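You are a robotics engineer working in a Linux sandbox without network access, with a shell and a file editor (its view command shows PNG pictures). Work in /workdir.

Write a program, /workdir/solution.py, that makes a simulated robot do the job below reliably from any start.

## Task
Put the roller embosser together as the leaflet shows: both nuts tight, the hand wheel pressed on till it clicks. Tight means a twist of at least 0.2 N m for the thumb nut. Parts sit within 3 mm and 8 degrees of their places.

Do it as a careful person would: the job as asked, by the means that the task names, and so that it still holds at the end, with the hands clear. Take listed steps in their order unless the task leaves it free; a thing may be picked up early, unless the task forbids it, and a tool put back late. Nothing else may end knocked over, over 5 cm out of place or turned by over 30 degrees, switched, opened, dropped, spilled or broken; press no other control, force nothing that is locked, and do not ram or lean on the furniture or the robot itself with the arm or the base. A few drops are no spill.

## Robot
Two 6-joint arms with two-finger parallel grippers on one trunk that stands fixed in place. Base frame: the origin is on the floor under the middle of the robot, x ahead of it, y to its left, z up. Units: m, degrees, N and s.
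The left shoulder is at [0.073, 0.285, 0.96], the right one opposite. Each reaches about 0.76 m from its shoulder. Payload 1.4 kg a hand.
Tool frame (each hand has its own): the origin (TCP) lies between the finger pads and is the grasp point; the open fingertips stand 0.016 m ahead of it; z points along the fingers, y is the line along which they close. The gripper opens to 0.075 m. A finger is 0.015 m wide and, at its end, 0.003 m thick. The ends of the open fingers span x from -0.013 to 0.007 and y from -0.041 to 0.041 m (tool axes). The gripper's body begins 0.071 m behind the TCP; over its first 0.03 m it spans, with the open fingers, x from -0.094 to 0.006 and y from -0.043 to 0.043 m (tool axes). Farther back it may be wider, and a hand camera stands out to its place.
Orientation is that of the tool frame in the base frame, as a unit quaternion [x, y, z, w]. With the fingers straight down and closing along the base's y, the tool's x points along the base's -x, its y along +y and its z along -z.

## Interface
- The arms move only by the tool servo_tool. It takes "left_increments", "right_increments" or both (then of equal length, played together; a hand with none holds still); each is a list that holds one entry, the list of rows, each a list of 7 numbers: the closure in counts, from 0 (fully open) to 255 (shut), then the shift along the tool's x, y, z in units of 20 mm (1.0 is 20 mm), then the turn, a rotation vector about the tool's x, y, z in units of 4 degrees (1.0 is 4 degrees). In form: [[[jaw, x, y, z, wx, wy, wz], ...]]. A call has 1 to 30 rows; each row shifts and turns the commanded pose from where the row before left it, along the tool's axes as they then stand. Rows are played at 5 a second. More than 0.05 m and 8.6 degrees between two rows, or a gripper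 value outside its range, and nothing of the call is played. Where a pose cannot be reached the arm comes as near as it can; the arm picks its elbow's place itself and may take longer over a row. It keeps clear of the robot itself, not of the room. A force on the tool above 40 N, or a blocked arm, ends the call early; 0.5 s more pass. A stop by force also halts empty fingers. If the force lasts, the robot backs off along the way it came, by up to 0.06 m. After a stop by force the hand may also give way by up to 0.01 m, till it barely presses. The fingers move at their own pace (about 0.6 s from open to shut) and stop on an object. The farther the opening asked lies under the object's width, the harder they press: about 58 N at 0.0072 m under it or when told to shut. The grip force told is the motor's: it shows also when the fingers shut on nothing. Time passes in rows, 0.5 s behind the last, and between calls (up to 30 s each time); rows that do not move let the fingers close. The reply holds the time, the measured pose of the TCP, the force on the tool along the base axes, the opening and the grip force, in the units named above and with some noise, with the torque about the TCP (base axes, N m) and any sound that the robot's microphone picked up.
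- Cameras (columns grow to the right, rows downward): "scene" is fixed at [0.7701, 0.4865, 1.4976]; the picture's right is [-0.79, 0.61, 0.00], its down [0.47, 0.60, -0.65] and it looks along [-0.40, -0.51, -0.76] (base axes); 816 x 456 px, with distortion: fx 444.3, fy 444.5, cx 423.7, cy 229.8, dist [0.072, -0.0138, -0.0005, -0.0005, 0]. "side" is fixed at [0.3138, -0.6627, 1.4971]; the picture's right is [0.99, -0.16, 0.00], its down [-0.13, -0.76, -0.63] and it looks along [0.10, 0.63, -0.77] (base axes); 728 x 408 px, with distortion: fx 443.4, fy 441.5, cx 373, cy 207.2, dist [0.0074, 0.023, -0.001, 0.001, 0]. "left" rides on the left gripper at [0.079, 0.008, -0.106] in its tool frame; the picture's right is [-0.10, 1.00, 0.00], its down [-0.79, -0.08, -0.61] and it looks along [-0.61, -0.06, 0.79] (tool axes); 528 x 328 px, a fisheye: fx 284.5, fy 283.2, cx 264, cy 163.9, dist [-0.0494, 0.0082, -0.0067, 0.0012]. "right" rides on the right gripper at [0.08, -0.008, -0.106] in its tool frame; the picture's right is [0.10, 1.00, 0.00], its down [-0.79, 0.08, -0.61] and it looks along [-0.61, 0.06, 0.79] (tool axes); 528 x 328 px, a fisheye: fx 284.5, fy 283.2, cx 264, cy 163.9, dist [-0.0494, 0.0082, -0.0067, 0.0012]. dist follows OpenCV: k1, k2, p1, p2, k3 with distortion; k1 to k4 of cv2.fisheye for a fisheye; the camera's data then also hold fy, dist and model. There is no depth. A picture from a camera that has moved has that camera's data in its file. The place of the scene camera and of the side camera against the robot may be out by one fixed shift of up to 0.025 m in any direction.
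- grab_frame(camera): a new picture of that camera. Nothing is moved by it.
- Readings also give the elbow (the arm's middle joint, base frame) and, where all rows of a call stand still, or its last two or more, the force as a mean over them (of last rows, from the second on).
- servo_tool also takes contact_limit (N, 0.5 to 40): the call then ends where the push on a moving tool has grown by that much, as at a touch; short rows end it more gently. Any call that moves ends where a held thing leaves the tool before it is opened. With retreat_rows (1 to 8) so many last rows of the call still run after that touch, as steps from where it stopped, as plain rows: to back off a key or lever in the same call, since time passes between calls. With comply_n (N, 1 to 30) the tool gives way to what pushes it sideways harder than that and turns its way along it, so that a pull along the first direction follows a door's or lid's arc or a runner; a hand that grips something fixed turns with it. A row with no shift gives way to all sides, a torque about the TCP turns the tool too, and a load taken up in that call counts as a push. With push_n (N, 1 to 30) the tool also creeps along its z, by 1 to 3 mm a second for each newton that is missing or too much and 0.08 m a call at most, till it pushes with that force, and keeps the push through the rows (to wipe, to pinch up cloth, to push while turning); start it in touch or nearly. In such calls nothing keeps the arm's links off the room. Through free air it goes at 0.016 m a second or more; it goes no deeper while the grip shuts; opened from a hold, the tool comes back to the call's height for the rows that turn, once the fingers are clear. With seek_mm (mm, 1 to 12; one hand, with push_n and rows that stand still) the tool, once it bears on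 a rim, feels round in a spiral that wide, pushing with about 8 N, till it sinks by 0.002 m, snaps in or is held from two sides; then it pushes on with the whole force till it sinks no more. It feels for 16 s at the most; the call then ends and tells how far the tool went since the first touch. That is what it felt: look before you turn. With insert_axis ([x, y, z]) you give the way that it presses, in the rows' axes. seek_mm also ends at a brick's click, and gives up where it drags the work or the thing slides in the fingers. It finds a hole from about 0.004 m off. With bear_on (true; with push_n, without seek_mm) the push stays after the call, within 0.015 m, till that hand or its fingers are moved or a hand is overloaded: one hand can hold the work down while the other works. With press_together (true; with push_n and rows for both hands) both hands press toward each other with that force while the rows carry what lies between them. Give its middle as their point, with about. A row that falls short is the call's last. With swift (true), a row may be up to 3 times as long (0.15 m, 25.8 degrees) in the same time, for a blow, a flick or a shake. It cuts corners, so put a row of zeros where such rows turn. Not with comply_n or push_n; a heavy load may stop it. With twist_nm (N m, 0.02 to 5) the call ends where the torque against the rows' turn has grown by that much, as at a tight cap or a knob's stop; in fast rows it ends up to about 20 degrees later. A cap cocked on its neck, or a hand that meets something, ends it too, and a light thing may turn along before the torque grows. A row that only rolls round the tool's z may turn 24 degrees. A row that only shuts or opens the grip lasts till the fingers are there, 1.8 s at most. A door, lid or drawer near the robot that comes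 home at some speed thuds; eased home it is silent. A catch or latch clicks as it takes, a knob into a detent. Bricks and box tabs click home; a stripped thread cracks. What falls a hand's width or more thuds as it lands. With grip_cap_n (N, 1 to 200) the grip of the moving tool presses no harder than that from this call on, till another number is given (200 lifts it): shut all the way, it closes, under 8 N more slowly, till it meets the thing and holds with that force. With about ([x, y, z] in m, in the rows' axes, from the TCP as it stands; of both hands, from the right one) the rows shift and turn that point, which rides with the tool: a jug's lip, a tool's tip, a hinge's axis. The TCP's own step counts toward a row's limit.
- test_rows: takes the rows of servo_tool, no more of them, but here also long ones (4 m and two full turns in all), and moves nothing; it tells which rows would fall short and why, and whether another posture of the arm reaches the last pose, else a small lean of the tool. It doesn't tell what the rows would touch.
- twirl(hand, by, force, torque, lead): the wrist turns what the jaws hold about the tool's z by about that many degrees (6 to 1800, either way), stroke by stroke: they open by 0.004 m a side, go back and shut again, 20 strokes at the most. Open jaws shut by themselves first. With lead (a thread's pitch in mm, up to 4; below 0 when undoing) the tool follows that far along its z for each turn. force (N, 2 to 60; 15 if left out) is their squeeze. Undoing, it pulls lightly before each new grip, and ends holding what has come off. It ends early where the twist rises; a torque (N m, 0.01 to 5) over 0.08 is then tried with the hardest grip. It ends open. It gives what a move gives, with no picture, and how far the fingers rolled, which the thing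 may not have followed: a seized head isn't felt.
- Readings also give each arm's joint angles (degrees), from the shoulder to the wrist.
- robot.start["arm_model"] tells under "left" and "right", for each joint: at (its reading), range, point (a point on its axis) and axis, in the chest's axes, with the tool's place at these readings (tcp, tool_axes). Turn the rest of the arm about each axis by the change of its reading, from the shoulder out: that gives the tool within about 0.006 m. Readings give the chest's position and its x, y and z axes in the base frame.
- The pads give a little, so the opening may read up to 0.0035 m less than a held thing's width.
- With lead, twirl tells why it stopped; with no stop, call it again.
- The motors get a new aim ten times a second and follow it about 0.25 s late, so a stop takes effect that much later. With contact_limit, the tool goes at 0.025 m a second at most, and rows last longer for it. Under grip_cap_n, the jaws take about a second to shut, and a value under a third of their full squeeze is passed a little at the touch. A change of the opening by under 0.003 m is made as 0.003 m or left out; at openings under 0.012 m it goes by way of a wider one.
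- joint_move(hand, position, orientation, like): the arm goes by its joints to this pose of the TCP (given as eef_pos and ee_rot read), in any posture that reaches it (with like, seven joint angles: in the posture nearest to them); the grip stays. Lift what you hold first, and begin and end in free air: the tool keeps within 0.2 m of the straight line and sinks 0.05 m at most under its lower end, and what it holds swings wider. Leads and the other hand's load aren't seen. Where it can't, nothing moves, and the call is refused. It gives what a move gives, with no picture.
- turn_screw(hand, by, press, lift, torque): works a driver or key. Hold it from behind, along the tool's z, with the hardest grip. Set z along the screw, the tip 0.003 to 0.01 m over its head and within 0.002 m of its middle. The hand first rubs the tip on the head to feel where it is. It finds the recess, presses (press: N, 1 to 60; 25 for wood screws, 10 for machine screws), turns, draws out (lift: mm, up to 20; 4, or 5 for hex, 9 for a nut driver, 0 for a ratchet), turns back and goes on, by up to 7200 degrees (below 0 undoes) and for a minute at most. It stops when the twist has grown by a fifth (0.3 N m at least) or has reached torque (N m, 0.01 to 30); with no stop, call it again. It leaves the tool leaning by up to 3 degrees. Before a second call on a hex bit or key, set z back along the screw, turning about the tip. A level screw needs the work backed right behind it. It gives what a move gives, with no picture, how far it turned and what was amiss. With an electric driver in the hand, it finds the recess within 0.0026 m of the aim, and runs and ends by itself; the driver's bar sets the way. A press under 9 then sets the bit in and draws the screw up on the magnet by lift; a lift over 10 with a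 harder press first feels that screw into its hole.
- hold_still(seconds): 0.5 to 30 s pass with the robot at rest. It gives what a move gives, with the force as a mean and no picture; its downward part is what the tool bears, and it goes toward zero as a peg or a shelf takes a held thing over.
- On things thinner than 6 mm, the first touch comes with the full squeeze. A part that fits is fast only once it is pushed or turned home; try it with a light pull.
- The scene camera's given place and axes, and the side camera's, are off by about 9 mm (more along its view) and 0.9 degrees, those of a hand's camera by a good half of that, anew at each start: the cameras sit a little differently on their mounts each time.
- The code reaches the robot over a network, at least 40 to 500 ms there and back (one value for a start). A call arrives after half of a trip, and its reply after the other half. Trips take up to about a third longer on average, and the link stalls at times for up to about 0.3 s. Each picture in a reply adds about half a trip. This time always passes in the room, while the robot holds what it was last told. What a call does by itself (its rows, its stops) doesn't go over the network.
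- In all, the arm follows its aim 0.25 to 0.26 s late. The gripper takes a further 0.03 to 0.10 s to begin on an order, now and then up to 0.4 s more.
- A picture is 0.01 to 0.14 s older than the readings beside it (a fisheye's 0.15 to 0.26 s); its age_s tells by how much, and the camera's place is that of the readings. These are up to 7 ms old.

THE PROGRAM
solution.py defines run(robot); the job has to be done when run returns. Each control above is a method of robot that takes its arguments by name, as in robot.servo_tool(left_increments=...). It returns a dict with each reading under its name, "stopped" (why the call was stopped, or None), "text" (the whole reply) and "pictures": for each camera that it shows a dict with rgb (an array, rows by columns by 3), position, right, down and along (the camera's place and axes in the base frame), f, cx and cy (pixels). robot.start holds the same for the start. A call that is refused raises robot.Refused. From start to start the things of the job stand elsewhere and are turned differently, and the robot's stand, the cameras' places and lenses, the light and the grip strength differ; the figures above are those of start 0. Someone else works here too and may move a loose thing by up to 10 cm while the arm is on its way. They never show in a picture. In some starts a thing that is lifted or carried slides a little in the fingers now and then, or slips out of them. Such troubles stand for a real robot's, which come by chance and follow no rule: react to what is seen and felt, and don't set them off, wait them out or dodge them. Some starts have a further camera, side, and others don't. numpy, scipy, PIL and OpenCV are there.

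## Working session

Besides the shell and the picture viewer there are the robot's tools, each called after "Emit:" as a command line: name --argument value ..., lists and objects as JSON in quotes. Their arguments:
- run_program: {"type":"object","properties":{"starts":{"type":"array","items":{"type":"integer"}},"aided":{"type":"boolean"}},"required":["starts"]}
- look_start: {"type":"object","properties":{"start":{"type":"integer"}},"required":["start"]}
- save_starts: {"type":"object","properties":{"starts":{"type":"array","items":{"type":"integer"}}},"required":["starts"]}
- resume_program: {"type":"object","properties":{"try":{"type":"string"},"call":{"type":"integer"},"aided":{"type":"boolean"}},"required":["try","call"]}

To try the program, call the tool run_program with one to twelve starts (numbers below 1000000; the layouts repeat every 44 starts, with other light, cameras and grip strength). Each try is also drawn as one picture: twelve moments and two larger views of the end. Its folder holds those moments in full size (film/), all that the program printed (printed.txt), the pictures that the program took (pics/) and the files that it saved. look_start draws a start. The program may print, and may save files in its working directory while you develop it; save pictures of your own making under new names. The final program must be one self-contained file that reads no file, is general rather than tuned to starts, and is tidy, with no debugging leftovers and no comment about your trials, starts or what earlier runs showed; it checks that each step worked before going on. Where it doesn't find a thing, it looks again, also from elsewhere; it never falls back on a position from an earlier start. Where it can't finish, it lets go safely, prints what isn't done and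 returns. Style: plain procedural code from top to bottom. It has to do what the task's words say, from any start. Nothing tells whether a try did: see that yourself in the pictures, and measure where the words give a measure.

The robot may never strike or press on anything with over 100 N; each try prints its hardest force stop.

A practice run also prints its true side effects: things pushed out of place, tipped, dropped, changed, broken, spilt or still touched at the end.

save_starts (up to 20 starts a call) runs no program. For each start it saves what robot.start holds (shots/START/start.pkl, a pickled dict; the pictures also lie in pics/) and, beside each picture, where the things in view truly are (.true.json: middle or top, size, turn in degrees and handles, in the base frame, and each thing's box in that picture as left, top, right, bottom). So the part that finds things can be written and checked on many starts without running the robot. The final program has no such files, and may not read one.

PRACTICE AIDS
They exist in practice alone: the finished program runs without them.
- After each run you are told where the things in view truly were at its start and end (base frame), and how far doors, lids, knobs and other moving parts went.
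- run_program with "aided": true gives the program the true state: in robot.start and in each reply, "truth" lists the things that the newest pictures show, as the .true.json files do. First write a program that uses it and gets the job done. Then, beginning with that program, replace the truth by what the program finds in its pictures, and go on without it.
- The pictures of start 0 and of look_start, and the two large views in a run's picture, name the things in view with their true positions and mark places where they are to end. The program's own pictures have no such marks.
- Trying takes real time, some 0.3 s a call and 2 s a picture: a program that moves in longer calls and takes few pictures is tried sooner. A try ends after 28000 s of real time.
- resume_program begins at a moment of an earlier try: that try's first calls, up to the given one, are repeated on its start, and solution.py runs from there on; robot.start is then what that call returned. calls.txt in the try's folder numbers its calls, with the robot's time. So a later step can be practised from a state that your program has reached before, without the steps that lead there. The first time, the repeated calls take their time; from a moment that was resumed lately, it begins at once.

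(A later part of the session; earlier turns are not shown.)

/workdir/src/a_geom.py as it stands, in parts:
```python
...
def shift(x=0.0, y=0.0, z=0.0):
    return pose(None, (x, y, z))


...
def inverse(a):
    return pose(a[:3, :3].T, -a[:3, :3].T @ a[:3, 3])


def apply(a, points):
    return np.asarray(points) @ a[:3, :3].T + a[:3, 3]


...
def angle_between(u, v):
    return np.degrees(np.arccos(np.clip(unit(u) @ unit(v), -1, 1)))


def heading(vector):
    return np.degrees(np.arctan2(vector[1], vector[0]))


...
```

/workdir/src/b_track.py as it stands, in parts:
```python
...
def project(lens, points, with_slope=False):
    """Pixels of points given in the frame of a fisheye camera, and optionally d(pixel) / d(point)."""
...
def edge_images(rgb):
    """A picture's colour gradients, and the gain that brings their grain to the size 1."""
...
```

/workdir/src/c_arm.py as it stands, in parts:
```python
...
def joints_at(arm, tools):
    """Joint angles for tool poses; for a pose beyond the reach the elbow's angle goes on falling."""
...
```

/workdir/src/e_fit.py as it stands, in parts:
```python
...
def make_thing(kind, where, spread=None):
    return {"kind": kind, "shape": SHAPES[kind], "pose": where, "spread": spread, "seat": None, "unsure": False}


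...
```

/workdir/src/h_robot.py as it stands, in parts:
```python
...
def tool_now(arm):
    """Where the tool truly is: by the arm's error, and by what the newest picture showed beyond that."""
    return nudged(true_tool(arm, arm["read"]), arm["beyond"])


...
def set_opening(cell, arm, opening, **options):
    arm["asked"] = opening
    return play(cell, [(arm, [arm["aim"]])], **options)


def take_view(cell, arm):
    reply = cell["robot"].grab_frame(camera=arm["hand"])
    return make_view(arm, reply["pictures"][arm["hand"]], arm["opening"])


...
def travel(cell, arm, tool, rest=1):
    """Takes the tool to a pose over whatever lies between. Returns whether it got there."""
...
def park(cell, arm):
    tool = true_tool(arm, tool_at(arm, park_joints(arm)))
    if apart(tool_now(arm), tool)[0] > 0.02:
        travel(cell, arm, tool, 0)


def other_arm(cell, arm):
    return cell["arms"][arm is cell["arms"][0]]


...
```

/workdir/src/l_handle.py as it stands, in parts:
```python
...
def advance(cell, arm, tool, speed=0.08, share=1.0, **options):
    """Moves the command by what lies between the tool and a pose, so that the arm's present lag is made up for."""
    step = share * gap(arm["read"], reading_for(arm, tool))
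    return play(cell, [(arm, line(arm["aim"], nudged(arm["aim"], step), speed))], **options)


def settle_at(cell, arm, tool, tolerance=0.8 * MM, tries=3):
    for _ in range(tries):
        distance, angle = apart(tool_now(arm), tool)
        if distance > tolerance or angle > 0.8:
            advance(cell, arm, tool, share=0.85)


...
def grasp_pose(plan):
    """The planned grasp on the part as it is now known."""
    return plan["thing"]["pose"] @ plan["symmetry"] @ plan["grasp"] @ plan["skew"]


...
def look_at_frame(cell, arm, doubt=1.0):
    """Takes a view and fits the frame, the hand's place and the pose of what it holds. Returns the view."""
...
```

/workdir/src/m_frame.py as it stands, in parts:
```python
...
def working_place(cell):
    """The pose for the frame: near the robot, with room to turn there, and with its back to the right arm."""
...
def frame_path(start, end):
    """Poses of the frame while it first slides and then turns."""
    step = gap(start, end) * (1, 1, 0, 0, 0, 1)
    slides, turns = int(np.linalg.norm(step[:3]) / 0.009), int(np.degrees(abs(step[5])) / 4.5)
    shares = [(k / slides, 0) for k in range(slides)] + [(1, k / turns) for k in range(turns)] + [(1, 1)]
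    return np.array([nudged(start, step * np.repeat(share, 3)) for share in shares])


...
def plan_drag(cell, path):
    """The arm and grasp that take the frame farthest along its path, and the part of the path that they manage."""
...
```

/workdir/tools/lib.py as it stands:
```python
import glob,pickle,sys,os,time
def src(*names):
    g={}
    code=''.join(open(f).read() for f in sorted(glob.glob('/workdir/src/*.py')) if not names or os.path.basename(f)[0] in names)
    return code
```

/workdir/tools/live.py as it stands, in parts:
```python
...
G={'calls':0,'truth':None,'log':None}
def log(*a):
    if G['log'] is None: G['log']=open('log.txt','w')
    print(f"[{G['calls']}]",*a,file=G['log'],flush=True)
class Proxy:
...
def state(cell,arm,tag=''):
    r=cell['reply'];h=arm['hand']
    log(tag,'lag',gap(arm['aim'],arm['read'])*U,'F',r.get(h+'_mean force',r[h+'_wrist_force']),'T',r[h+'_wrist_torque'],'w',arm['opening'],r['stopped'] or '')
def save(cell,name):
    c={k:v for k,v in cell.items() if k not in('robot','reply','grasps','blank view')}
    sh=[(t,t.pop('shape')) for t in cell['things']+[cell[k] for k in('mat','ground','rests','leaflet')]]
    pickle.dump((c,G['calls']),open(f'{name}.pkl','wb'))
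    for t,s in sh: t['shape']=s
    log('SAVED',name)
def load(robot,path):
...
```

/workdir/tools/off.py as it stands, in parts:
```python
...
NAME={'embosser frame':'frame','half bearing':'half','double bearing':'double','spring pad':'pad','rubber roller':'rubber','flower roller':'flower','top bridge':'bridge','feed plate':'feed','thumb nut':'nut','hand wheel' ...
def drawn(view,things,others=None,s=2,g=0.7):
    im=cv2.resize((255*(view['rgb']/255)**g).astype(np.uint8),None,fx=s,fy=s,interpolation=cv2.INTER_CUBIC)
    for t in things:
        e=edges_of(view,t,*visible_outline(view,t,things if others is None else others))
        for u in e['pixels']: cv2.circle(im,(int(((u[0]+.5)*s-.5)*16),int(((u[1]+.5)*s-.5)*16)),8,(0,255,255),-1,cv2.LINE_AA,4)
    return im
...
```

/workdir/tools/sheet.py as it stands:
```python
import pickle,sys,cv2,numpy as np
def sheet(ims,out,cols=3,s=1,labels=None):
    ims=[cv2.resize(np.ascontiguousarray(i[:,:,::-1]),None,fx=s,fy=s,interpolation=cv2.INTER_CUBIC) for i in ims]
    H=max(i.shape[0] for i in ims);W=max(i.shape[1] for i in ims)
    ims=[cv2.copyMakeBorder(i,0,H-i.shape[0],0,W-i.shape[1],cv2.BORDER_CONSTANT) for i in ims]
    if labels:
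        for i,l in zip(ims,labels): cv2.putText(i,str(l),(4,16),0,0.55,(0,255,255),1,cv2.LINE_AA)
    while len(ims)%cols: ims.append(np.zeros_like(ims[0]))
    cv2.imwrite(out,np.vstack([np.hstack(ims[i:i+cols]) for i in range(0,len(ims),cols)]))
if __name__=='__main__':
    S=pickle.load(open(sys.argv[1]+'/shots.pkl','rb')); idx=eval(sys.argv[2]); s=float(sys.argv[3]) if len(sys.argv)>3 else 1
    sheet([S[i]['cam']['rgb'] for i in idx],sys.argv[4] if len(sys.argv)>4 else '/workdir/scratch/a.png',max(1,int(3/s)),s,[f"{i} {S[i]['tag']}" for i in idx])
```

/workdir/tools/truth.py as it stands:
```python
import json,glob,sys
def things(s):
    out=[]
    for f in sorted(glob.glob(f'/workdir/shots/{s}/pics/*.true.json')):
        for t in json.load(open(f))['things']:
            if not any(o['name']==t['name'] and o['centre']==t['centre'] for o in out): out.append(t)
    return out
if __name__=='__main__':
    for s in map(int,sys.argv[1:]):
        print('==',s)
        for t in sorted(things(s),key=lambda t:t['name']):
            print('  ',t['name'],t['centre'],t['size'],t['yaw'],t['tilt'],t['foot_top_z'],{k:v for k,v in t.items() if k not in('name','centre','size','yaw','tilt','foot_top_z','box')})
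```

```bash
cd /workdir; grep -v '   r[0-9]' runs/027_start5/log.txt | cut -c1-170 | head -60; echo; grep -v '   r[0-9]' runs/027_start2/log.txt | cut -c1-170 | awk '/SEAT 6/{p=1} p' | head -50
```

```text
[24] SURVEY t=30 fra55 bri66 rub41 flo45 fee66 whe62 pad48 pad51 hal49 hal50 hal47 hal51 dou53 dou47 nut79 nut73 missing []
[24] SAVED surveyed
[24] ASIDE double
[27] hover True 0.60 [-0.19  0.35  0.4  -0.    0.01 -0.45] beyond [-1.36  0.11 -0.33  0.02  0.2   0.  ]
[32] take True w 18.4 [-1.49  0.   -1.49  0.   -0.36  0.  ]
[32] SET DOWN
[42] look F0.58 [-0.68 -0.09 -0.06]
[42] DRAG left 45 0.012 [-111.68  -10.15    0.      0.     -0.   -148.21]
[43]        lag [ 0.38  0.5   2.14  0.03 -0.31 -0.15] F [-0.2, -0.4, 0.5] T [-0.01, 0.04, 0.05] w 0.0345 
[44]        lag [ 1.62  1.05  4.25 -0.04 -0.18 -0.17] F [-6.4, 1.5, 0.4] T [0.01, 0.03, 0.01] w 0.0345 
[45]        lag [-0.28  1.15  0.75  0.19 -0.18 -0.28] F [-0.63, -0.27, 0.0] T [0.09, 0.09, -0.02] w 0.012 
[47]        lag [31.32 51.72  3.76  7.81 -6.5   7.46] F [1.8, 13.1, -3.6] T [-0.44, -0.66, 0.24] w 0.0219 
[48]        lag [29.5  52.84  4.26  7.76 -5.77  7.93] F [-2.4, 17.5, -1.8] T [-0.62, -1.1, 0.22] w 0.0223 
[49]        lag [ 1.62  5.55  1.45  0.37 -0.65  0.64] F [-0.9, 0.9, 0.7] T [-0.77, -0.61, -0.31] w 0.0223 
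[50]        lag [ 0.42  3.95  1.25  0.38 -0.65  0.53] F [-1.57, 2.11, 0.17] T [0.02, -0.02, 0.02] w 0.0343 
[51]        lag [-0.48  2.74 -3.65  0.85 -0.36  0.11] F [-1.4, 1.4, -1.5] T [0.03, -0.03, 0.02] w 0.0343 
[51] dragged, short by [ -9.62 -23.44   0.     0.04  -0.1   -3.29]
[53] fit_frame False [-0. -0.  0.  0.  0.  0.]
[53] SEARCH frame [0.39 0.1  0.75] t=97
[57] SEARCHED frame 0 t=101
[59] look F0.58 [ 2.49  1.24 -0.6 ]
[59] DRAG left 44 0.012 [ -30.47  128.91   -0.      0.     -0.   -132.12]
[60]        lag [-2.04 -0.08  2.08 -0.12 -0.37 -0.02] F [-1.8, 0.6, 1.5] T [0.03, 0.03, -0.01] w 0.0343 
[61]        lag [-1.41 -1.41  1.89 -0.08 -0.51  0.08] F [-0.7, -0.2, 1.2] T [-0.01, 0.04, 0.02] w 0.0343 
[62]        lag [-1.61  0.29  0.99  0.31 -0.22  0.09] F [-0.76, 0.51, 0.3] T [-0.05, -0.06, 0.04] w 0.012 
[64]        lag [-4.36  8.46  0.93  0.4   0.77  6.65] F [0.7, -0.5, 0.8] T [-0.06, -0.02, 0.94] w 0.0124 
[65]        lag [-6.38 10.54  0.63  0.57  1.02  6.63] F [-2.4, 1.5, 1.7] T [0.06, -0.06, 0.89] w 0.0124 
[66]        lag [-1.61  0.99  1.49  0.05 -0.18  2.23] F [1.2, -1.6, -0.4] T [-0.07, 0.0, 0.37] w 0.012 
[67]        lag [-1.11  0.49  0.49  0.06 -0.18  0.81] F [0.08, 0.0, -0.03] T [0.03, 0.02, 0.05] w 0.0338 
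[68]        lag [-2.02 -0.19 -5.34  0.24 -0.01  0.34] F [0.3, 0.0, -1.2] T [-0.04, 0.02, 0.03] w 0.0338 
[68] dragged, short by [ 7.96 -1.26 -0.    0.   -0.   -3.43]
[70] fit_frame True [-4.16 -0.51  0.   -0.01 -0.    1.33]
[70] FRAME AT [370.61  81.43 746.51] 126.75775768005518 t=127
[70] SAVED placed
[70] ==== SEAT 0 lower half bearing t=127
[70] PLAN half t=127 cpu 0.2 right cost 17 moves 1 rise 9.8 open 33 w 19 skew 0
[73] hover False 0.04 [ 14.52   8.62   5.56 -68.08 148.3   -7.34] beyond [-2.06 -0.47 -1.6  -0.08  0.5   0.01]
[73] SEARCH half [ 0.33 -0.16  0.75] t=134
[77] SEARCHED half 0 t=139
[77] PLAN half t=139 cpu 0.1 right cost 18 moves 1 rise 8.2 open 33 w 19 skew 0
[79] hover False 0.15 [-15.97  -7.73   3.38 -84.08  37.48  36.3 ] beyond [-1.83  2.27 -1.73  0.18  0.63  0.31]
[79] SEARCH half [ 0.33 -0.32  0.75] t=143
[83] SEARCHED half 0 t=148
[83] PLAN half t=148 cpu 1.0 left cost 47 moves 1 rise 0.0 open 41 w 19 skew 17
[86] hover False 0.25 [ -2.54 -12.02  -8.84  77.47 -52.46 -47.42] beyond [-3.06 -1.12 -2.54  0.17  0.31 -0.35]
[86] SEARCH half [ 0.3  -0.32  0.75] t=157
[91] SEARCHED half 0 t=166
[91] PLAN half t=166 cpu 1.0 left cost 56 moves 1 rise 4.1 open 41 w 19 skew 17
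[94] hover False 0.29 [ -3.54 -15.54  -8.72 -66.23  71.83 -68.16] beyond [ 2.78  1.1  -0.66  0.12 -0.14  0.35]
[94] SEARCH half [ 0.31 -0.32  0.75] t=175
[99] SEARCHED half 0 t=185
[99] PLAN half t=185 cpu 0.9 left cost 45 moves 1 rise 0.0 open 38 w 19 skew 12
[102] hover True 0.49 [ -1.87  -4.45  -8.45 -69.55  68.5  -67.81] beyond [-1.77  0.27 -4.74  0.44  0.44 -0.13]
[102] PLAN half t=193 cpu 11.8 right cost 234 moves 3 rise 3.9 open 46 w 32 skew 0
[105] hover True 0.60 [   3.4     2.53    0.     -0.25 -180.01    0.  ] beyond [ 0.32  0.15  0.1   0.03 -0.08  0.02]
[105] PLAN half t=214 cpu 0.1 right cost 16 moves 1 rise 9.8 open 33 w 19 skew 0
[107] hover True 0.35 [  4.05   1.9   -0.11   2.5  180.    -0.  ] beyond [-0.5   1.37 -1.03  0.08  0.27  0.22]
[107] PLAN half t=218 cpu 11.6 right cost 234 moves 3 rise 3.9 open 46 w 32 skew 0
[109] hover True 0.55 [  -5.79   -1.27    0.21   -1.73 -180.      0.  ] beyond [-0.94  0.63 -0.48  0.07  0.16  0.12]
[109] PLAN half t=234 cpu 0.1 right cost 16 moves 1 rise 9.8 open 33 w 19 skew 0

[245] ==== SEAT 6 upper half bearing t=374
[245] PLAN half t=374 cpu 0.2 right cost 11 moves 1 rise 3.0 open 33 w 19 skew 0
[248] hover True 0.49 [ -0.05   1.59   0.16   3.08 179.99  -0.01] beyond [-0.79 -1.    0.35 -0.2   0.11 -0.04]
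[248] PLAN half t=381 cpu 2.5 right cost 108 moves 2 rise 0.1 open 38 w 19 skew 12
[250] hover True 0.60 [ 1.85  1.21 -7.5  70.3  68.01 68.62] beyond [-2.91 -1.77 -0.94 -0.02  0.39 -0.43]
[250] PLAN half t=388 cpu 0.2 right cost 11 moves 1 rise 3.0 open 33 w 19 skew 0
[252] hover True 0.53 [  -0.2    -1.47   -0.22   -4.83 -179.95    0.  ] beyond [-1.59 -1.82  0.12 -0.11  0.08 -0.01]
[252] PLAN half t=393 cpu 6.8 right cost 231 moves 3 rise 3.9 open 46 w 32 skew 0
[254] hover True 0.57 [ 0.72  4.32 -0.31  0.    0.   -0.12] beyond [-0.19 -0.68 -0.93 -0.09  0.05  0.15]
[261] take True w 30.9 [-0.2   0.   -0.1   0.   -0.11  0.  ]
[261] SET DOWN
[268] PLAN half t=422 cpu 5.4 right cost 132 moves 2 rise 3.5 open 46 w 32 skew 0
[270] hover True 0.75 [ -0.57   0.21  -0.03  60.94 169.39  -0.  ] beyond [-1.09 -1.66  0.35 -0.12 -0.01 -0.07]
[270] PLAN half t=431 cpu 5.6 right cost 131 moves 2 rise 3.5 open 46 w 32 skew 0
[273] TRAVEL FAILED right [ -1.97   0.25 -59.93   0.14   0.42   0.22]
[274] hover True 0.51 [-0.98 -0.21  0.49 -0.   -0.    0.03] beyond [-1.66  1.16  0.91 -0.32  0.12  0.19]
[280] take True w 30.9 [-0.58  0.   -0.36  0.   -0.02  0.  ]
[280] SET DOWN
[287] PLAN half t=463 cpu 0.2 right cost 12 moves 1 rise 3.0 open 33 w 19 skew 0
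[289] hover True 0.53 [   2.34   -0.35   -0.03 -136.55  117.3     0.  ] beyond [-1.64 -0.77  0.5   0.16  0.21 -0.  ]
[289] PLAN half t=467 cpu 7.2 right cost 235 moves 3 rise 3.2 open 41 w 32 skew 0
[291] hover True 0.58 [ 1.23  4.46  0.23 -0.    0.    0.28] beyond [-1.04  0.58  0.16  0.02  0.07  0.23]
[297] take True w 31.0 [-1.12  0.   -0.97  0.   -0.1   0.  ]
[297] SET DOWN
[305] PLAN half t=496 cpu 5.6 right cost 132 moves 2 rise 3.5 open 46 w 32 skew 0
[307] hover True 0.74 [ -0.97   3.6    0.04   0.     0.   180.  ] beyond [-1.09 -1.46  0.58 -0.13  0.05 -0.12]
[307] PLAN half t=505 cpu 6.2 right cost 132 moves 2 rise 3.5 open 46 w 32 skew 0
[310] TRAVEL FAILED right [ -1.2    1.31 -22.69   0.09   0.25   0.33]
[311] hover True 0.55 [-0.61 -0.69  0.2  -0.   -0.   -0.47] beyond [-2.03  1.31  1.38 -0.29  0.03  0.18]
[318] take True w 30.9 [0.18 0.   0.03 0.   0.01 0.  ]
[318] SET DOWN
[325] PLAN half t=538 cpu 0.2 right cost 12 moves 1 rise 3.0 open 33 w 19 skew 0
[327] hover True 0.55 [   1.5    -1.16   -0.17 -136.31  117.58    0.  ] beyond [-1.41 -0.9   0.49  0.13  0.17  0.02]
[327] PLAN half t=542 cpu 6.9 right cost 237 moves 3 rise 3.7 open 46 w 32 skew 0
[329] hover True 0.59 [   1.06    4.26   -0.16 -137.08  116.68    0.  ] beyond [-1.06  0.69  0.5   0.04  0.08  0.26]
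[330] END t=555 cpu 82
```

View /workdir/runs/027_start5/film.png

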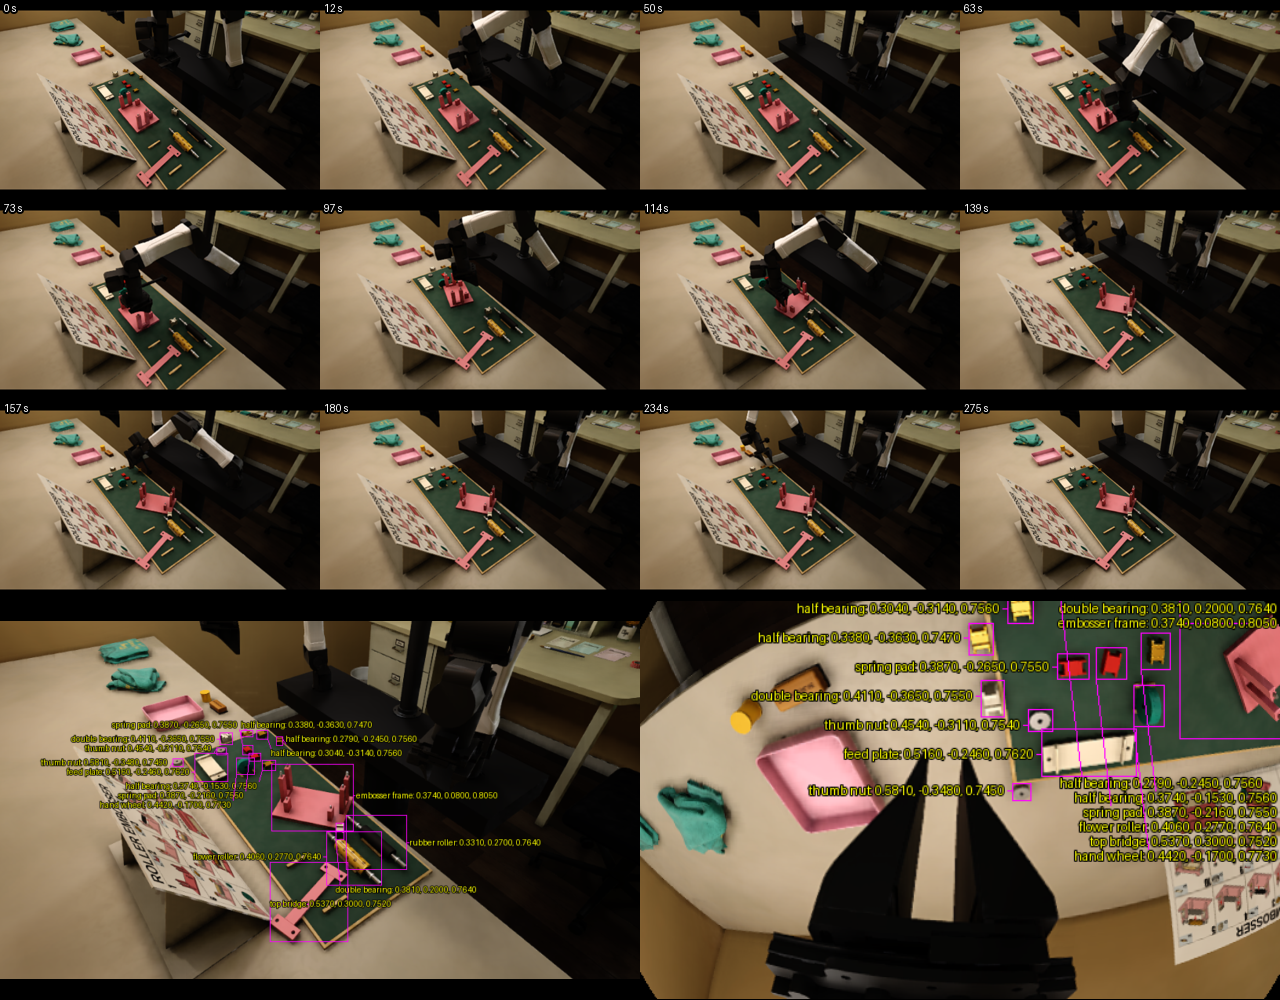

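```bash
cd /workdir; ls runs/027_start5 | head -40; sed -n 40,50p runs/027_start5/calls.txt | cut -c1-200; grep -v '   r[0-9]' runs/027_start7/log.txt | cut -c1-170 | head -75
```

```text
027_hover_double.jpg
027_hover_double.view
042_look.jpg
042_look.view
053_frame.jpg
059_look.jpg
059_look.view
070_frame.jpg
073_hover_half.jpg
073_hover_half.view
079_hover_half.jpg
079_hover_half.view
086_hover_half.jpg
086_hover_half.view
094_hover_half.jpg
094_hover_half.view
102_hover_half.jpg
102_hover_half.view
105_hover_half.jpg
105_hover_half.view
107_hover_half.jpg
107_hover_half.view
109_hover_half.jpg
109_hover_half.view
111_hover_half.jpg
111_hover_half.view
117_hover_half.jpg
117_hover_half.view
119_hover_half.jpg
119_hover_half.view
121_hover_half.jpg
121_hover_half.view
calls.txt
film
film.png
log.txt
pics
placed.pkl
printed.txt
solution.py
40 69.9 s servo_tool
41 72.0 s servo_tool
42 72.2 s grab_frame
43 73.4 s servo_tool
44 74.7 s servo_tool
45 75.8 s servo_tool
46 82.5 s servo_tool
47 86.4 s servo_tool
48 88.2 s servo_tool
49 89.9 s servo_tool
50 91.2 s servo_tool
[24] SURVEY t=32 fra55 bri61 rub42 flo49 fee64 whe62 pad53 pad56 hal52 hal49 hal51 hal55 dou52 dou41 nut81 nut81 missing []
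[24] SAVED surveyed
[27] look F0.54 [-0.34 -0.21  0.04]
[27] DRAG left 33 0.012 [-15.56  35.25   0.     0.     0.   128.06]
[28]        lag [-2.03 -0.59  2.88 -0.36 -0.02  0.05] F [-3.1, 5.2, 0.3] T [-0.02, -0.01, 0.02] w 0.0343 
[29]        lag [-0.94 -1.98  1.91 -0.28  0.04  0.01] F [0.0, -0.1, 0.6] T [0.04, -0.04, 0.02] w 0.0343 
[30]        lag [-1.04 -1.68  1.41 -0.12  0.03  0.08] F [-0.59, 0.66, 0.2] T [-0.02, -0.05, 0.04] w 0.012 
[32]        lag [ 9.04  0.22  1.59  0.34 -3.29 -5.01] F [5.6, -4.3, 0.4] T [0.78, 0.6, -0.87] w 0.0156 
[33]        lag [14.45 -0.8   2.19  0.47 -4.61 -4.9 ] F [12.3, -7.3, 0.7] T [1.03, 0.7, -1.01] w 0.017 
[34]        lag [ 1.96 -0.28  1.21  0.2  -1.04 -2.47] F [10.2, -7.6, 1.4] T [0.88, 0.99, -0.55] w 0.0163 
[35]        lag [-0.54  0.42  1.01  0.45 -0.19 -0.46] F [-0.14, 0.52, 0.1] T [0.05, -0.04, -0.06] w 0.0343 
[36]        lag [-1.8   0.95 -2.84  0.54  0.32 -0.02] F [-4.9, 3.7, -2.1] T [0.0, -0.07, 0.0] w 0.0343 
[36] dragged, short by [-21.67  -4.18   0.     0.05  -0.01   3.72]
[38] fit_frame False [0. 0. 0. 0. 0. 0.]
[38] SEARCH frame [0.4  0.05 0.75] t=76
[42] SEARCHED frame 0 t=80
[45] look F0.53 [-0.77  0.35  0.25]
[45] DRAG right 9 0.012 [-34.05 -14.31   0.    -0.     0.    18.51]
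[46]        lag [ 1.6  -0.68  2.23 -0.08 -0.44  0.1 ] F [-0.1, 0.3, 1.3] T [-0.02, 0.03, 0.02] w 0.0343 
[47]        lag [ 2.18 -1.52  3.3   0.3  -0.57 -0.13] F [1.2, 0.3, 0.4] T [-0.01, 0.01, -0.02] w 0.0343 
[48]        lag [ 1.78 -0.62  1.7   0.03 -0.01 -0.24] F [-3.87, -2.71, -0.04] T [-0.39, 0.1, 0.07] w 0.012 
[49]        lag [15.9   5.44  0.32  0.83 -3.73 -6.73] F [-0.8, -0.5, 0.2] T [0.08, -0.08, -0.96] w 0.012 
[50]        lag [25.72  8.74 -0.58  2.56 -4.9  -8.38] F [6.2, 1.8, 1.0] T [0.07, 0.18, -1.14] w 0.0132 
[51]        lag [ 4.38  1.28  0.8   0.11 -0.8  -3.98] F [-1.4, -1.8, -0.2] T [0.1, -0.06, -0.65] w 0.012 
[52]        lag [ 2.28 -0.12 -0.2   0.24 -0.43 -0.72] F [1.41, 0.58, 0.01] T [0.01, 0.0, -0.02] w 0.0341 
[53]        lag [ 0.19 -1.63 -3.7  -0.23  0.16 -0.25] F [2.5, 0.8, -0.5] T [0.0, -0.01, 0.02] w 0.0341 
[53] dragged, short by [-32.77  -9.17   0.    -0.    -0.     6.71]
[56] fit_frame True [-2.29 -2.62  0.    0.   -0.   -1.76]
[59] look F0.51 [-0.11  0.48  0.12]
[59] DRAG right 5 0.012 [-30.37  -7.04   0.    -0.     0.     8.35]
[60]        lag [-2.41  1.14  1.7  -0.08 -0.37  0.15] F [-7.3, -5.3, -0.4] T [0.02, -0.02, -0.05] w 0.0341 
[61]        lag [-0.51  0.6   1.34  0.02 -0.34  0.11] F [7.2, 6.0, 0.0] T [-0.07, 0.0, 0.08] w 0.0341 
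[62]        lag [-2.01  0.6  -0.26  0.08  0.02  0.1 ] F [-3.82, -1.66, -0.22] T [-0.28, -0.05, 0.01] w 0.012 
[63]        lag [12.27  8.24 -1.28  1.04 -3.31 -6.14] F [2.0, 2.3, 1.0] T [0.0, -0.18, -0.93] w 0.0122 
[64]        lag [22.52 12.91 -2.28  2.95 -4.9  -8.3 ] F [8.5, 4.6, 0.4] T [0.05, 0.22, -1.02] w 0.013 
[65]        lag [ 0.39  1.8  -0.66 -0.09 -0.11 -3.63] F [-3.5, -1.2, 0.8] T [-0.12, -0.21, -0.56] w 0.012 
[66]        lag [ 1.19  0.7  -1.16 -0.16 -0.49 -0.83] F [1.37, 0.91, -0.37] T [0.02, -0.05, -0.05] w 0.0341 
[67]        lag [-0.07 -1.   -4.17 -0.4   0.14 -0.24] F [-2.7, -2.6, -0.4] T [0.03, -0.08, 0.03] w 0.0341 
[67] dragged, short by [-32.91 -10.23   0.     0.    -0.     7.14]
[70] fit_frame True [-2.37 -3.5  -0.    0.    0.   -1.24]
[73] look F0.52 [-0.24  0.44  0.09]
[73] DRAG right 5 0.012 [-30.3   -7.18   0.    -0.     0.     8.3 ]
[74]        lag [ 1.46 -0.54  0.97 -0.05 -0.26 -0.03] F [6.3, 4.0, -0.1] T [-0.01, 0.03, 0.01] w 0.0341 
[75]        lag [ 2.31 -0.07  2.45  0.02 -0.52 -0.04] F [3.0, 2.4, 1.4] T [-0.05, 0.02, 0.05] w 0.0341 
[76]        lag [ 2.21  0.23  2.15  0.05 -0.05 -0.16] F [-1.84, -0.35, 0.68] T [-0.3, 0.01, 0.01] w 0.012 
[77]        lag [17.19  6.67  0.54  1.32 -4.12 -6.37] F [-1.1, -0.4, 0.1] T [0.07, -0.27, -0.9] w 0.012 
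[78]        lag [27.71 10.27 -0.36  2.77 -5.59 -8.12] F [7.1, 2.1, 0.8] T [0.0, 0.33, -1.1] w 0.013 
[79]        lag [ 4.71  2.23  1.65  0.41 -0.9  -4.  ] F [1.9, 1.9, 0.7] T [0.11, 0.03, -0.57] w 0.012 
[80]        lag [ 3.81  0.13  1.55  0.18 -0.61 -0.75] F [-0.46, 0.04, -0.2] T [-0.02, -0.06, -0.07] w 0.0341 
[81]        lag [ 1.04 -0.89 -4.24 -0.47  0.29 -0.17] F [-1.9, -1.9, -2.1] T [0.01, -0.05, 0.01] w 0.0341 
[81] dragged, short by [-34.72 -10.24   0.     0.     0.     6.89]
[84] fit_frame True [-4.37 -4.03  0.   -0.    0.01 -1.38]
[87] look F0.55 [-0.08  0.24  0.05]
[87] DRAG right 5 0.012 [-30.28  -6.44   0.    -0.     0.     8.21]
[88]        lag [ 1.86 -1.59  0.59 -0.15 -0.17  0.14] F [-1.0, -0.7, 0.6] T [-0.03, 0.0, -0.01] w 0.0341 
[89]        lag [ 1.53 -0.04  1.46 -0.07 -0.3   0.14] F [0.6, 0.2, 0.6] T [-0.03, 0.0, 0.06] w 0.0341 
[90]        lag [ 0.83 -0.34 -1.14  0.03 -0.17  0.13] F [2.34, 1.79, 0.44] T [-0.37, 0.1, 0.03] w 0.012 
[91]        lag [15.65  5.32 -2.56  0.85 -3.41 -6.44] F [-0.8, -1.3, -0.9] T [0.15, -0.29, -0.94] w 0.012 
[92]        lag [26.46  8.25 -3.06  2.29 -4.9  -8.14] F [8.2, 3.1, -0.8] T [0.03, 0.28, -1.14] w 0.0132 
[93]        lag [ 3.23  1.66 -2.04  0.16 -0.6  -3.96] F [-4.7, -3.0, -0.7] T [0.08, -0.14, -0.55] w 0.012 
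[94]        lag [ 2.43 -1.14 -2.24 -0.03 -0.42 -0.81] F [1.28, 0.71, -0.42] T [0.04, -0.01, -0.05] w 0.0341 
[95]        lag [ 0.42 -2.48 -4.12 -0.36  0.09 -0.23] F [0.7, 0.7, -0.7] T [0.03, -0.02, -0.03] w 0.0341 
[95] dragged, short by [-33.44  -8.36   0.    -0.     0.01   7.15]
[98] fit_frame True [-3.21 -2.52  0.    0.    0.   -1.22]
[101] look F0.52 [-0.56  0.33  0.25]
[101] DRAG right 5 0.012 [-29.67  -6.17   0.    -0.     0.     8.12]
[102]        lag [ 0.54 -0.17  2.21  0.21  0.   -0.17] F [-3.8, -1.2, -0.3] T [-0.01, -0.04, -0.04] w 0.0341 
[103]        lag [-0.23  0.2   1.63  0.25 -0.27  0.07] F [1.2, 1.3, 0.8] T [-0.02, 0.04, -0.01] w 0.0341 
[104]        lag [-0.03 -0.1   1.23  0.44 -0.01 -0.06] F [-2.25, -1.69, 0.65] T [-0.08, -0.04, -0.05] w 0.012 
[105]        lag [14.46  5.5   0.1   1.17 -3.42 -6.54] F [-1.3, -1.2, -0.9] T [0.19, -0.27, -0.94] w 0.012 
[106]        lag [24.9   8.39 -0.7   2.89 -5.03 -8.3 ] F [10.5, 4.2, 0.3] T [0.19, 0.33, -1.22] w 0.0132 
[107]        lag [ 2.67  2.2   0.23  0.71 -0.55 -3.9 ] F [-2.0, -2.2, -0.1] T [0.06, 0.08, -0.64] w 0.012 
[108]        lag [ 1.27 -0.8   1.03  0.11 -0.08 -0.76] F [-1.71, -1.47, 0.0] T [0.01, -0.01, -0.07] w 0.0341 
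[109]        lag [-0.66 -0.94 -5.69 -0.22  0.42 -0.18] F [0.1, -0.7, -2.1] T [0.05, -0.04, 0.01] w 0.0341 
[109] dragged, short by [-33.67  -9.09   0.     0.     0.     6.94]
```

```bash
cd /workdir; cat > solution.py <<'EOF'
import sys; sys.path.insert(0,'/workdir/tools')
from live import *
def tf():
    F=[t for t in G['truth'] if t['name']=='embosser frame']
    return F and (F[0]['centre'],F[0]['yaw'],F[0]['tilt'],F[0]['foot_top_z'])
def run(robot):
    cell=load(Proxy(robot),'/workdir/runs/027_start7/surveyed.pkl')
    goal,frame=working_place(cell),cell['frame']
    path=frame_path(frame['pose'],goal)
    plan=plan_drag(cell,path);arm=plan['arm'];log(plan['grasp'],len(plan['path']))
    park(cell,other_arm(cell,arm));arm['asked']=plan['opening']
    travel(cell,arm,grasp_pose(plan)@shift(z=-.06));look_at_frame(cell,arm)
    settle_at(cell, arm, grasp_pose(plan) @ shift(z=-HOVER), 2 * MM, 1)
    advance(cell, arm, grasp_pose(plan));set_opening(cell,arm,0.0);state(cell,arm);log(tf())
    save(cell,'grip')
    t0=tool_now(arm);in_hand=inverse(t0)@frame['pose']
    for k in range(6):
        advance(cell,arm,shift(z=.015)@t0,.05);state(cell,arm);log('  off',gap(t0,tool_now(arm))*U,'joints',np.degrees(joints_at(arm,arm['read'])-joints_at(arm,arm['aim'])))
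        if k%2: take_view(cell,arm);log(tf())
    for one in plan['path'][5::6]:
        t=shift(z=.015)@one@inverse(in_hand)
        advance(cell,arm,t,.1);state(cell,arm);log('  off',gap(t,tool_now(arm))*U,'joints',np.degrees(joints_at(arm,arm['read'])-joints_at(arm,arm['aim'])),np.degrees(joints_at(arm,arm['read'])))
        take_view(cell,arm);log(tf(),one[:3,3],heading(one[:3,0]))
EOF
```

```text
(no output)
```

Emit:
resume_program --try "027_start7" --call 24 --aided true

```text
start 7: the program ran to its end; ended at 61 s after 25 calls; force stops 0; side effects: em frame is still touched; picture: runs/028_start7/film.png
truly, at the start (base frame, m): embosser frame middle [0.394, 0.01, 0.805], turned -6.0 degrees; half bearing middle [0.395, -0.192, 0.756], turned -138.0 degrees; double bearing middle [0.531, 0.011, 0.764], turned -174.0 degrees; half bearing middle [0.337, -0.284, 0.756], turned -91.0 degrees; spring pad middle [0.45, -0.341, 0.75], turned -166.0 degrees; half bearing middle [0.367, -0.365, 0.747], turned -27.0 degrees; double bearing middle [0.382, -0.272, 0.764], turned -91.0 degrees; half bearing middle [0.406, -0.124, 0.756], turned -91.0 degrees; spring pad middle [0.538, -0.319, 0.755], turned -138.0 degrees; rubber roller middle [0.364, 0.298, 0.764], turned -1.0 degrees; flower roller middle [0.44, 0.306, 0.764], turned 179.0 degrees; top bridge middle [0.537, 0.378, 0.76], turned 111.0 degrees; feed plate middle [0.548, -0.217, 0.762], turned -91.0 degrees; thumb nut middle [0.483, -0.241, 0.754], turned -31.0 degrees; thumb nut middle [0.316, -0.231, 0.754], turned 33.0 degrees; hand wheel middle [0.476, -0.135, 0.773], turned 179.0 degrees
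truly, at the end (base frame, m): embosser frame middle [0.393, 0.049, 0.813], turned 107.0 degrees; half bearing middle [0.395, -0.192, 0.756], turned -138.0 degrees; double bearing middle [0.531, 0.011, 0.764], turned -174.0 degrees; half bearing middle [0.337, -0.284, 0.756], turned -91.0 degrees; spring pad middle [0.451, -0.342, 0.75], turned -165.0 degrees; half bearing middle [0.367, -0.365, 0.747], turned -27.0 degrees; double bearing middle [0.382, -0.272, 0.764], turned -91.0 degrees; half bearing middle [0.406, -0.124, 0.756], turned -91.0 degrees; spring pad middle [0.538, -0.319, 0.755], turned -138.0 degrees; rubber roller middle [0.364, 0.298, 0.764], turned -1.0 degrees; flower roller middle [0.44, 0.306, 0.764], turned 179.0 degrees; top bridge middle [0.537, 0.378, 0.76], turned 111.0 degrees; feed plate middle [0.548, -0.217, 0.762], turned -91.0 degrees; thumb nut middle [0.483, -0.241, 0.754], turned -31.0 degrees; thumb nut middle [0.316, -0.231, 0.754], turned 33.0 degrees; hand wheel middle [0.476, -0.135, 0.773], turned 179.0 degrees
```

```bash
cd /workdir; cat runs/028*/log.txt | cut -c1-200
```

```text
[24] [[ 0.    1.    0.   -0.08]
 [ 1.    0.    0.    0.  ]
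 [ 0.    0.   -1.    0.07]
 [ 0.    0.    0.    1.  ]] 33
[27] look F0.54 [-0.59 -0.59  0.04]
[30]  lag [-0.77 -1.57  1.16 -0.45  0.19  0.11] F [1.56, -1.43, 0.54] T [0.14, 0.21, 0.15] w 0.012 
[30] ([0.394, 0.01, 0.805], -6.0, 0, [0.749, 0.86])
[30] SAVED grip
[31]  lag [ -1.46  -0.29 -12.67  -0.27   0.35   0.19] F [-0.8, 0.6, -8.6] T [-0.11, -0.16, 0.1] w 0.012 
[31]   off [-0.51  1.35  1.26  0.16  0.15  0.09] joints [ 0.01  1.01  1.41 -2.43 -0.44 -0.21]
[32]  lag [ -3.15   1.48 -21.4    0.13   1.64   0.26] F [-2.1, 2.5, -11.3] T [0.03, 0.05, 0.09] w 0.012 
[32]   off [-1.56  1.68  6.53  0.36  1.27  0.12] joints [ 0.29  2.11  1.72 -2.75 -1.24 -0.02]
[33] ([0.391, 0.01, 0.807], -6.0, 2, [0.749, 0.865])
[34]  lag [ -5.95   3.06 -28.84   0.55   3.08   0.06] F [-0.1, 3.6, -14.7] T [0.0, 0.45, 0.02] w 0.012 
[34]   off [-2.65  1.48  7.84  0.37  1.43 -0.12] joints [ 0.47  3.05  1.96 -2.75 -2.19  0.29]
[35]  lag [ -9.64   3.94 -35.07   1.11   4.52   0.12] F [3.2, -2.3, -16.1] T [-0.07, 0.52, 0.02] w 0.012 
[35]   off [-3.51  0.78  9.06  0.54  1.41  0.12] joints [ 0.47  4.    1.87 -2.33 -3.03  0.16]
[36] ([0.39, 0.01, 0.808], -6.0, 2, [0.749, 0.867])
[37]  lag [-14.04   5.32 -40.01   1.7    5.95   0.01] F [4.9, -4.0, -16.9] T [0.0, 0.73, 0.06] w 0.012 
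[37]   off [-4.22  1.28 10.36  0.54  1.41 -0.04] joints [ 0.42  4.66  1.93 -1.74 -3.85  0.12]
[38]  lag [-19.73   7.89 -42.54   2.36   7.46  -0.26] F [-1.6, 4.4, -15.2] T [-0.09, 0.74, 0.02] w 0.012 
[38]   off [-5.52  2.46 12.78  0.62  1.48 -0.2 ] joints [ 0.31  4.83  2.18 -0.73 -4.7   0.17]
[39] ([0.387, 0.011, 0.81], -7.0, 3, [0.749, 0.871])
[40]  lag [-28.24   7.1  -39.63   2.18   8.61  -1.75] F [5.1, -7.3, -15.9] T [0.06, 0.83, -0.17] w 0.0125 
[40]   off [-8.28 -0.75  3.03  0.31  1.01 -1.42] joints [-0.39  4.2   2.93 -0.3  -5.74  0.81] [-53.8   28.45 101.29  48.05  -1.    39.66]
[41] ([0.366, 0.04, 0.813], -4.0, 5, [0.749, 0.876]) [0.38 0.04 0.75] -1.507349922383303
[42]  lag [-23.5   -7.85 -41.01  -1.81   8.37  -1.27] F [-6.4, 7.4, -16.6] T [-0.64, 1.02, -0.06] w 0.0125 
[42]   off [  4.91 -14.84  -1.54   0.55  -0.25   0.57] joints [-0.18  4.06  2.54 -3.06 -7.84  0.45] [-53.25  41.22  81.28  54.61   0.14  10.76]
[43] ([0.381, 0.027, 0.81], 26.0, 3, [0.749, 0.872]) [0.38 0.04 0.75] 25.938728049758492
[44]  lag [-14.26 -18.23 -45.02  -3.94   6.13  -0.37] F [-5.9, 7.0, -16.9] T [-1.22, 0.69, -0.07] w 0.0125 
[44]   off [  9.43 -10.42  -4.03   1.57  -0.52   0.86] joints [-0.2   4.33  2.6  -5.97 -7.22 -0.19] [-49.96  50.85  64.74  62.09   1.04 -13.69]
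[45] ([0.387, 0.032, 0.809], 53.0, 2, [0.75, 0.868]) [0.38 0.04 0.75] 53.3848060219003
[46]  lag [ -0.77 -23.19 -45.74  -4.51   2.56  -0.02] F [-1.1, 1.9, -16.2] T [-1.42, 0.24, -0.05] w 0.0125 
[46]   off [13.53 -5.06 -0.75  1.78 -1.14  0.35] joints [-0.26  4.18  2.73 -8.27 -4.98 -0.42] [-45.28  57.7   51.08  68.49   1.74 -35.94]
[47] ([0.393, 0.038, 0.812], 80.0, 2, [0.752, 0.872]) [0.38 0.04 0.75] 80.8308839940421
[48]  lag [ 11.35 -18.08 -46.54  -2.81  -0.54   0.17] F [-10.2, 8.4, -17.4] T [-1.42, -0.44, -0.06] w 0.0125 
[48]   off [12.14  4.9  -0.58  2.33 -0.76  0.03] joints [-0.14  4.37  2.39 -8.95 -1.81 -0.35] [-39.76  59.62  47.42  70.73   2.01 -57.56]
[49] ([0.393, 0.049, 0.813], 107.0, 3, [0.752, 0.874]) [0.38 0.04 0.75] 108.2769619661839
```

```bash
cd /workdir; cat > tools/vw.py <<'EOF'
from off import *
def load_view(path):
    d=pickle.load(open(path,'rb'));arm=d['arm'];things=d['things']
    for t in things: t['shape']=SHAPES[t['kind']]
    arm['held']=things[d['held'][0]] if d['held'] else None
    v=dict(d['view'],arm=arm,**edge_images(d['view']['rgb']))
    M=d['mat'];cell=dict(arms=[arm],things=things,mat=make_thing('mat',M),ground=make_thing('ground',M),rests=make_thing('rests',M),leaflet=make_thing('leaflet',M@LEAFLET_ON_MAT),truth=d['truth'])
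    cell['frame']=[t for t in things if t['kind']=='frame'][0]
    return cell,v
def nearest(cell,v,kind):
    tool=v['camera']@inverse(v['arm']['mount']);p=apply(tool,(0,0,.05))
    return min((t for t in cell['things'] if t['kind']==kind and not t['seat']),key=lambda t:np.linalg.norm(t['pose'][:3,3]-p))
def true_of(cell,t):
    return min((u for u in cell['truth'] if NAME.get(u['name'])==t['kind']),key=lambda u:np.linalg.norm(t['pose'][:3,3]-u['centre']))
def cut(view,t,things=(),others=None,r=36,s=4):
    u=project(view['lens'],apply(inverse(view['camera']),t['pose'][:3,3][None]))[0]
    return cv2.getRectSubPix(drawn(view,things,others,s),(2*r*s,2*r*s),(float(u[0]*s),float(u[1]*s)))
def label(im,text):
    im=im.copy();cv2.putText(im,text,(2,12),0,.42,(255,255,0),1,cv2.LINE_AA);return im
def grid(ims,cols,name):
    ims=list(ims);ims+= [0*ims[0]]*(-len(ims)%cols)
    cv2.imwrite(name,np.vstack([np.hstack(ims[i:i+cols]) for i in range(0,len(ims),cols)])[:,:,::-1])
EOF
cat > scratch/h1.py <<'EOF'
import sys; sys.path.insert(0,'/workdir/tools')
from vw import *
ims=[]
for p in sorted(glob.glob('runs/027_start2/*hover_half.view'))[:8]+sorted(glob.glob('runs/027_start8/*hover_half.view')):
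    cell,v=load_view(p);t=nearest(cell,v,'half');u=true_of(cell,t)
    ims+=[label(cut(v,t),p[5:22]+' true %d'%u['tilt']),label(cut(v,t,[t],cell['things']),'est %.0f'%angle_between(t['pose'][:3,2],Z))]
grid(ims,6,'scratch/h1.png')
EOF
export OMP_NUM_THREADS=1; python3 scratch/h1.py
```

```text
(no output)
```

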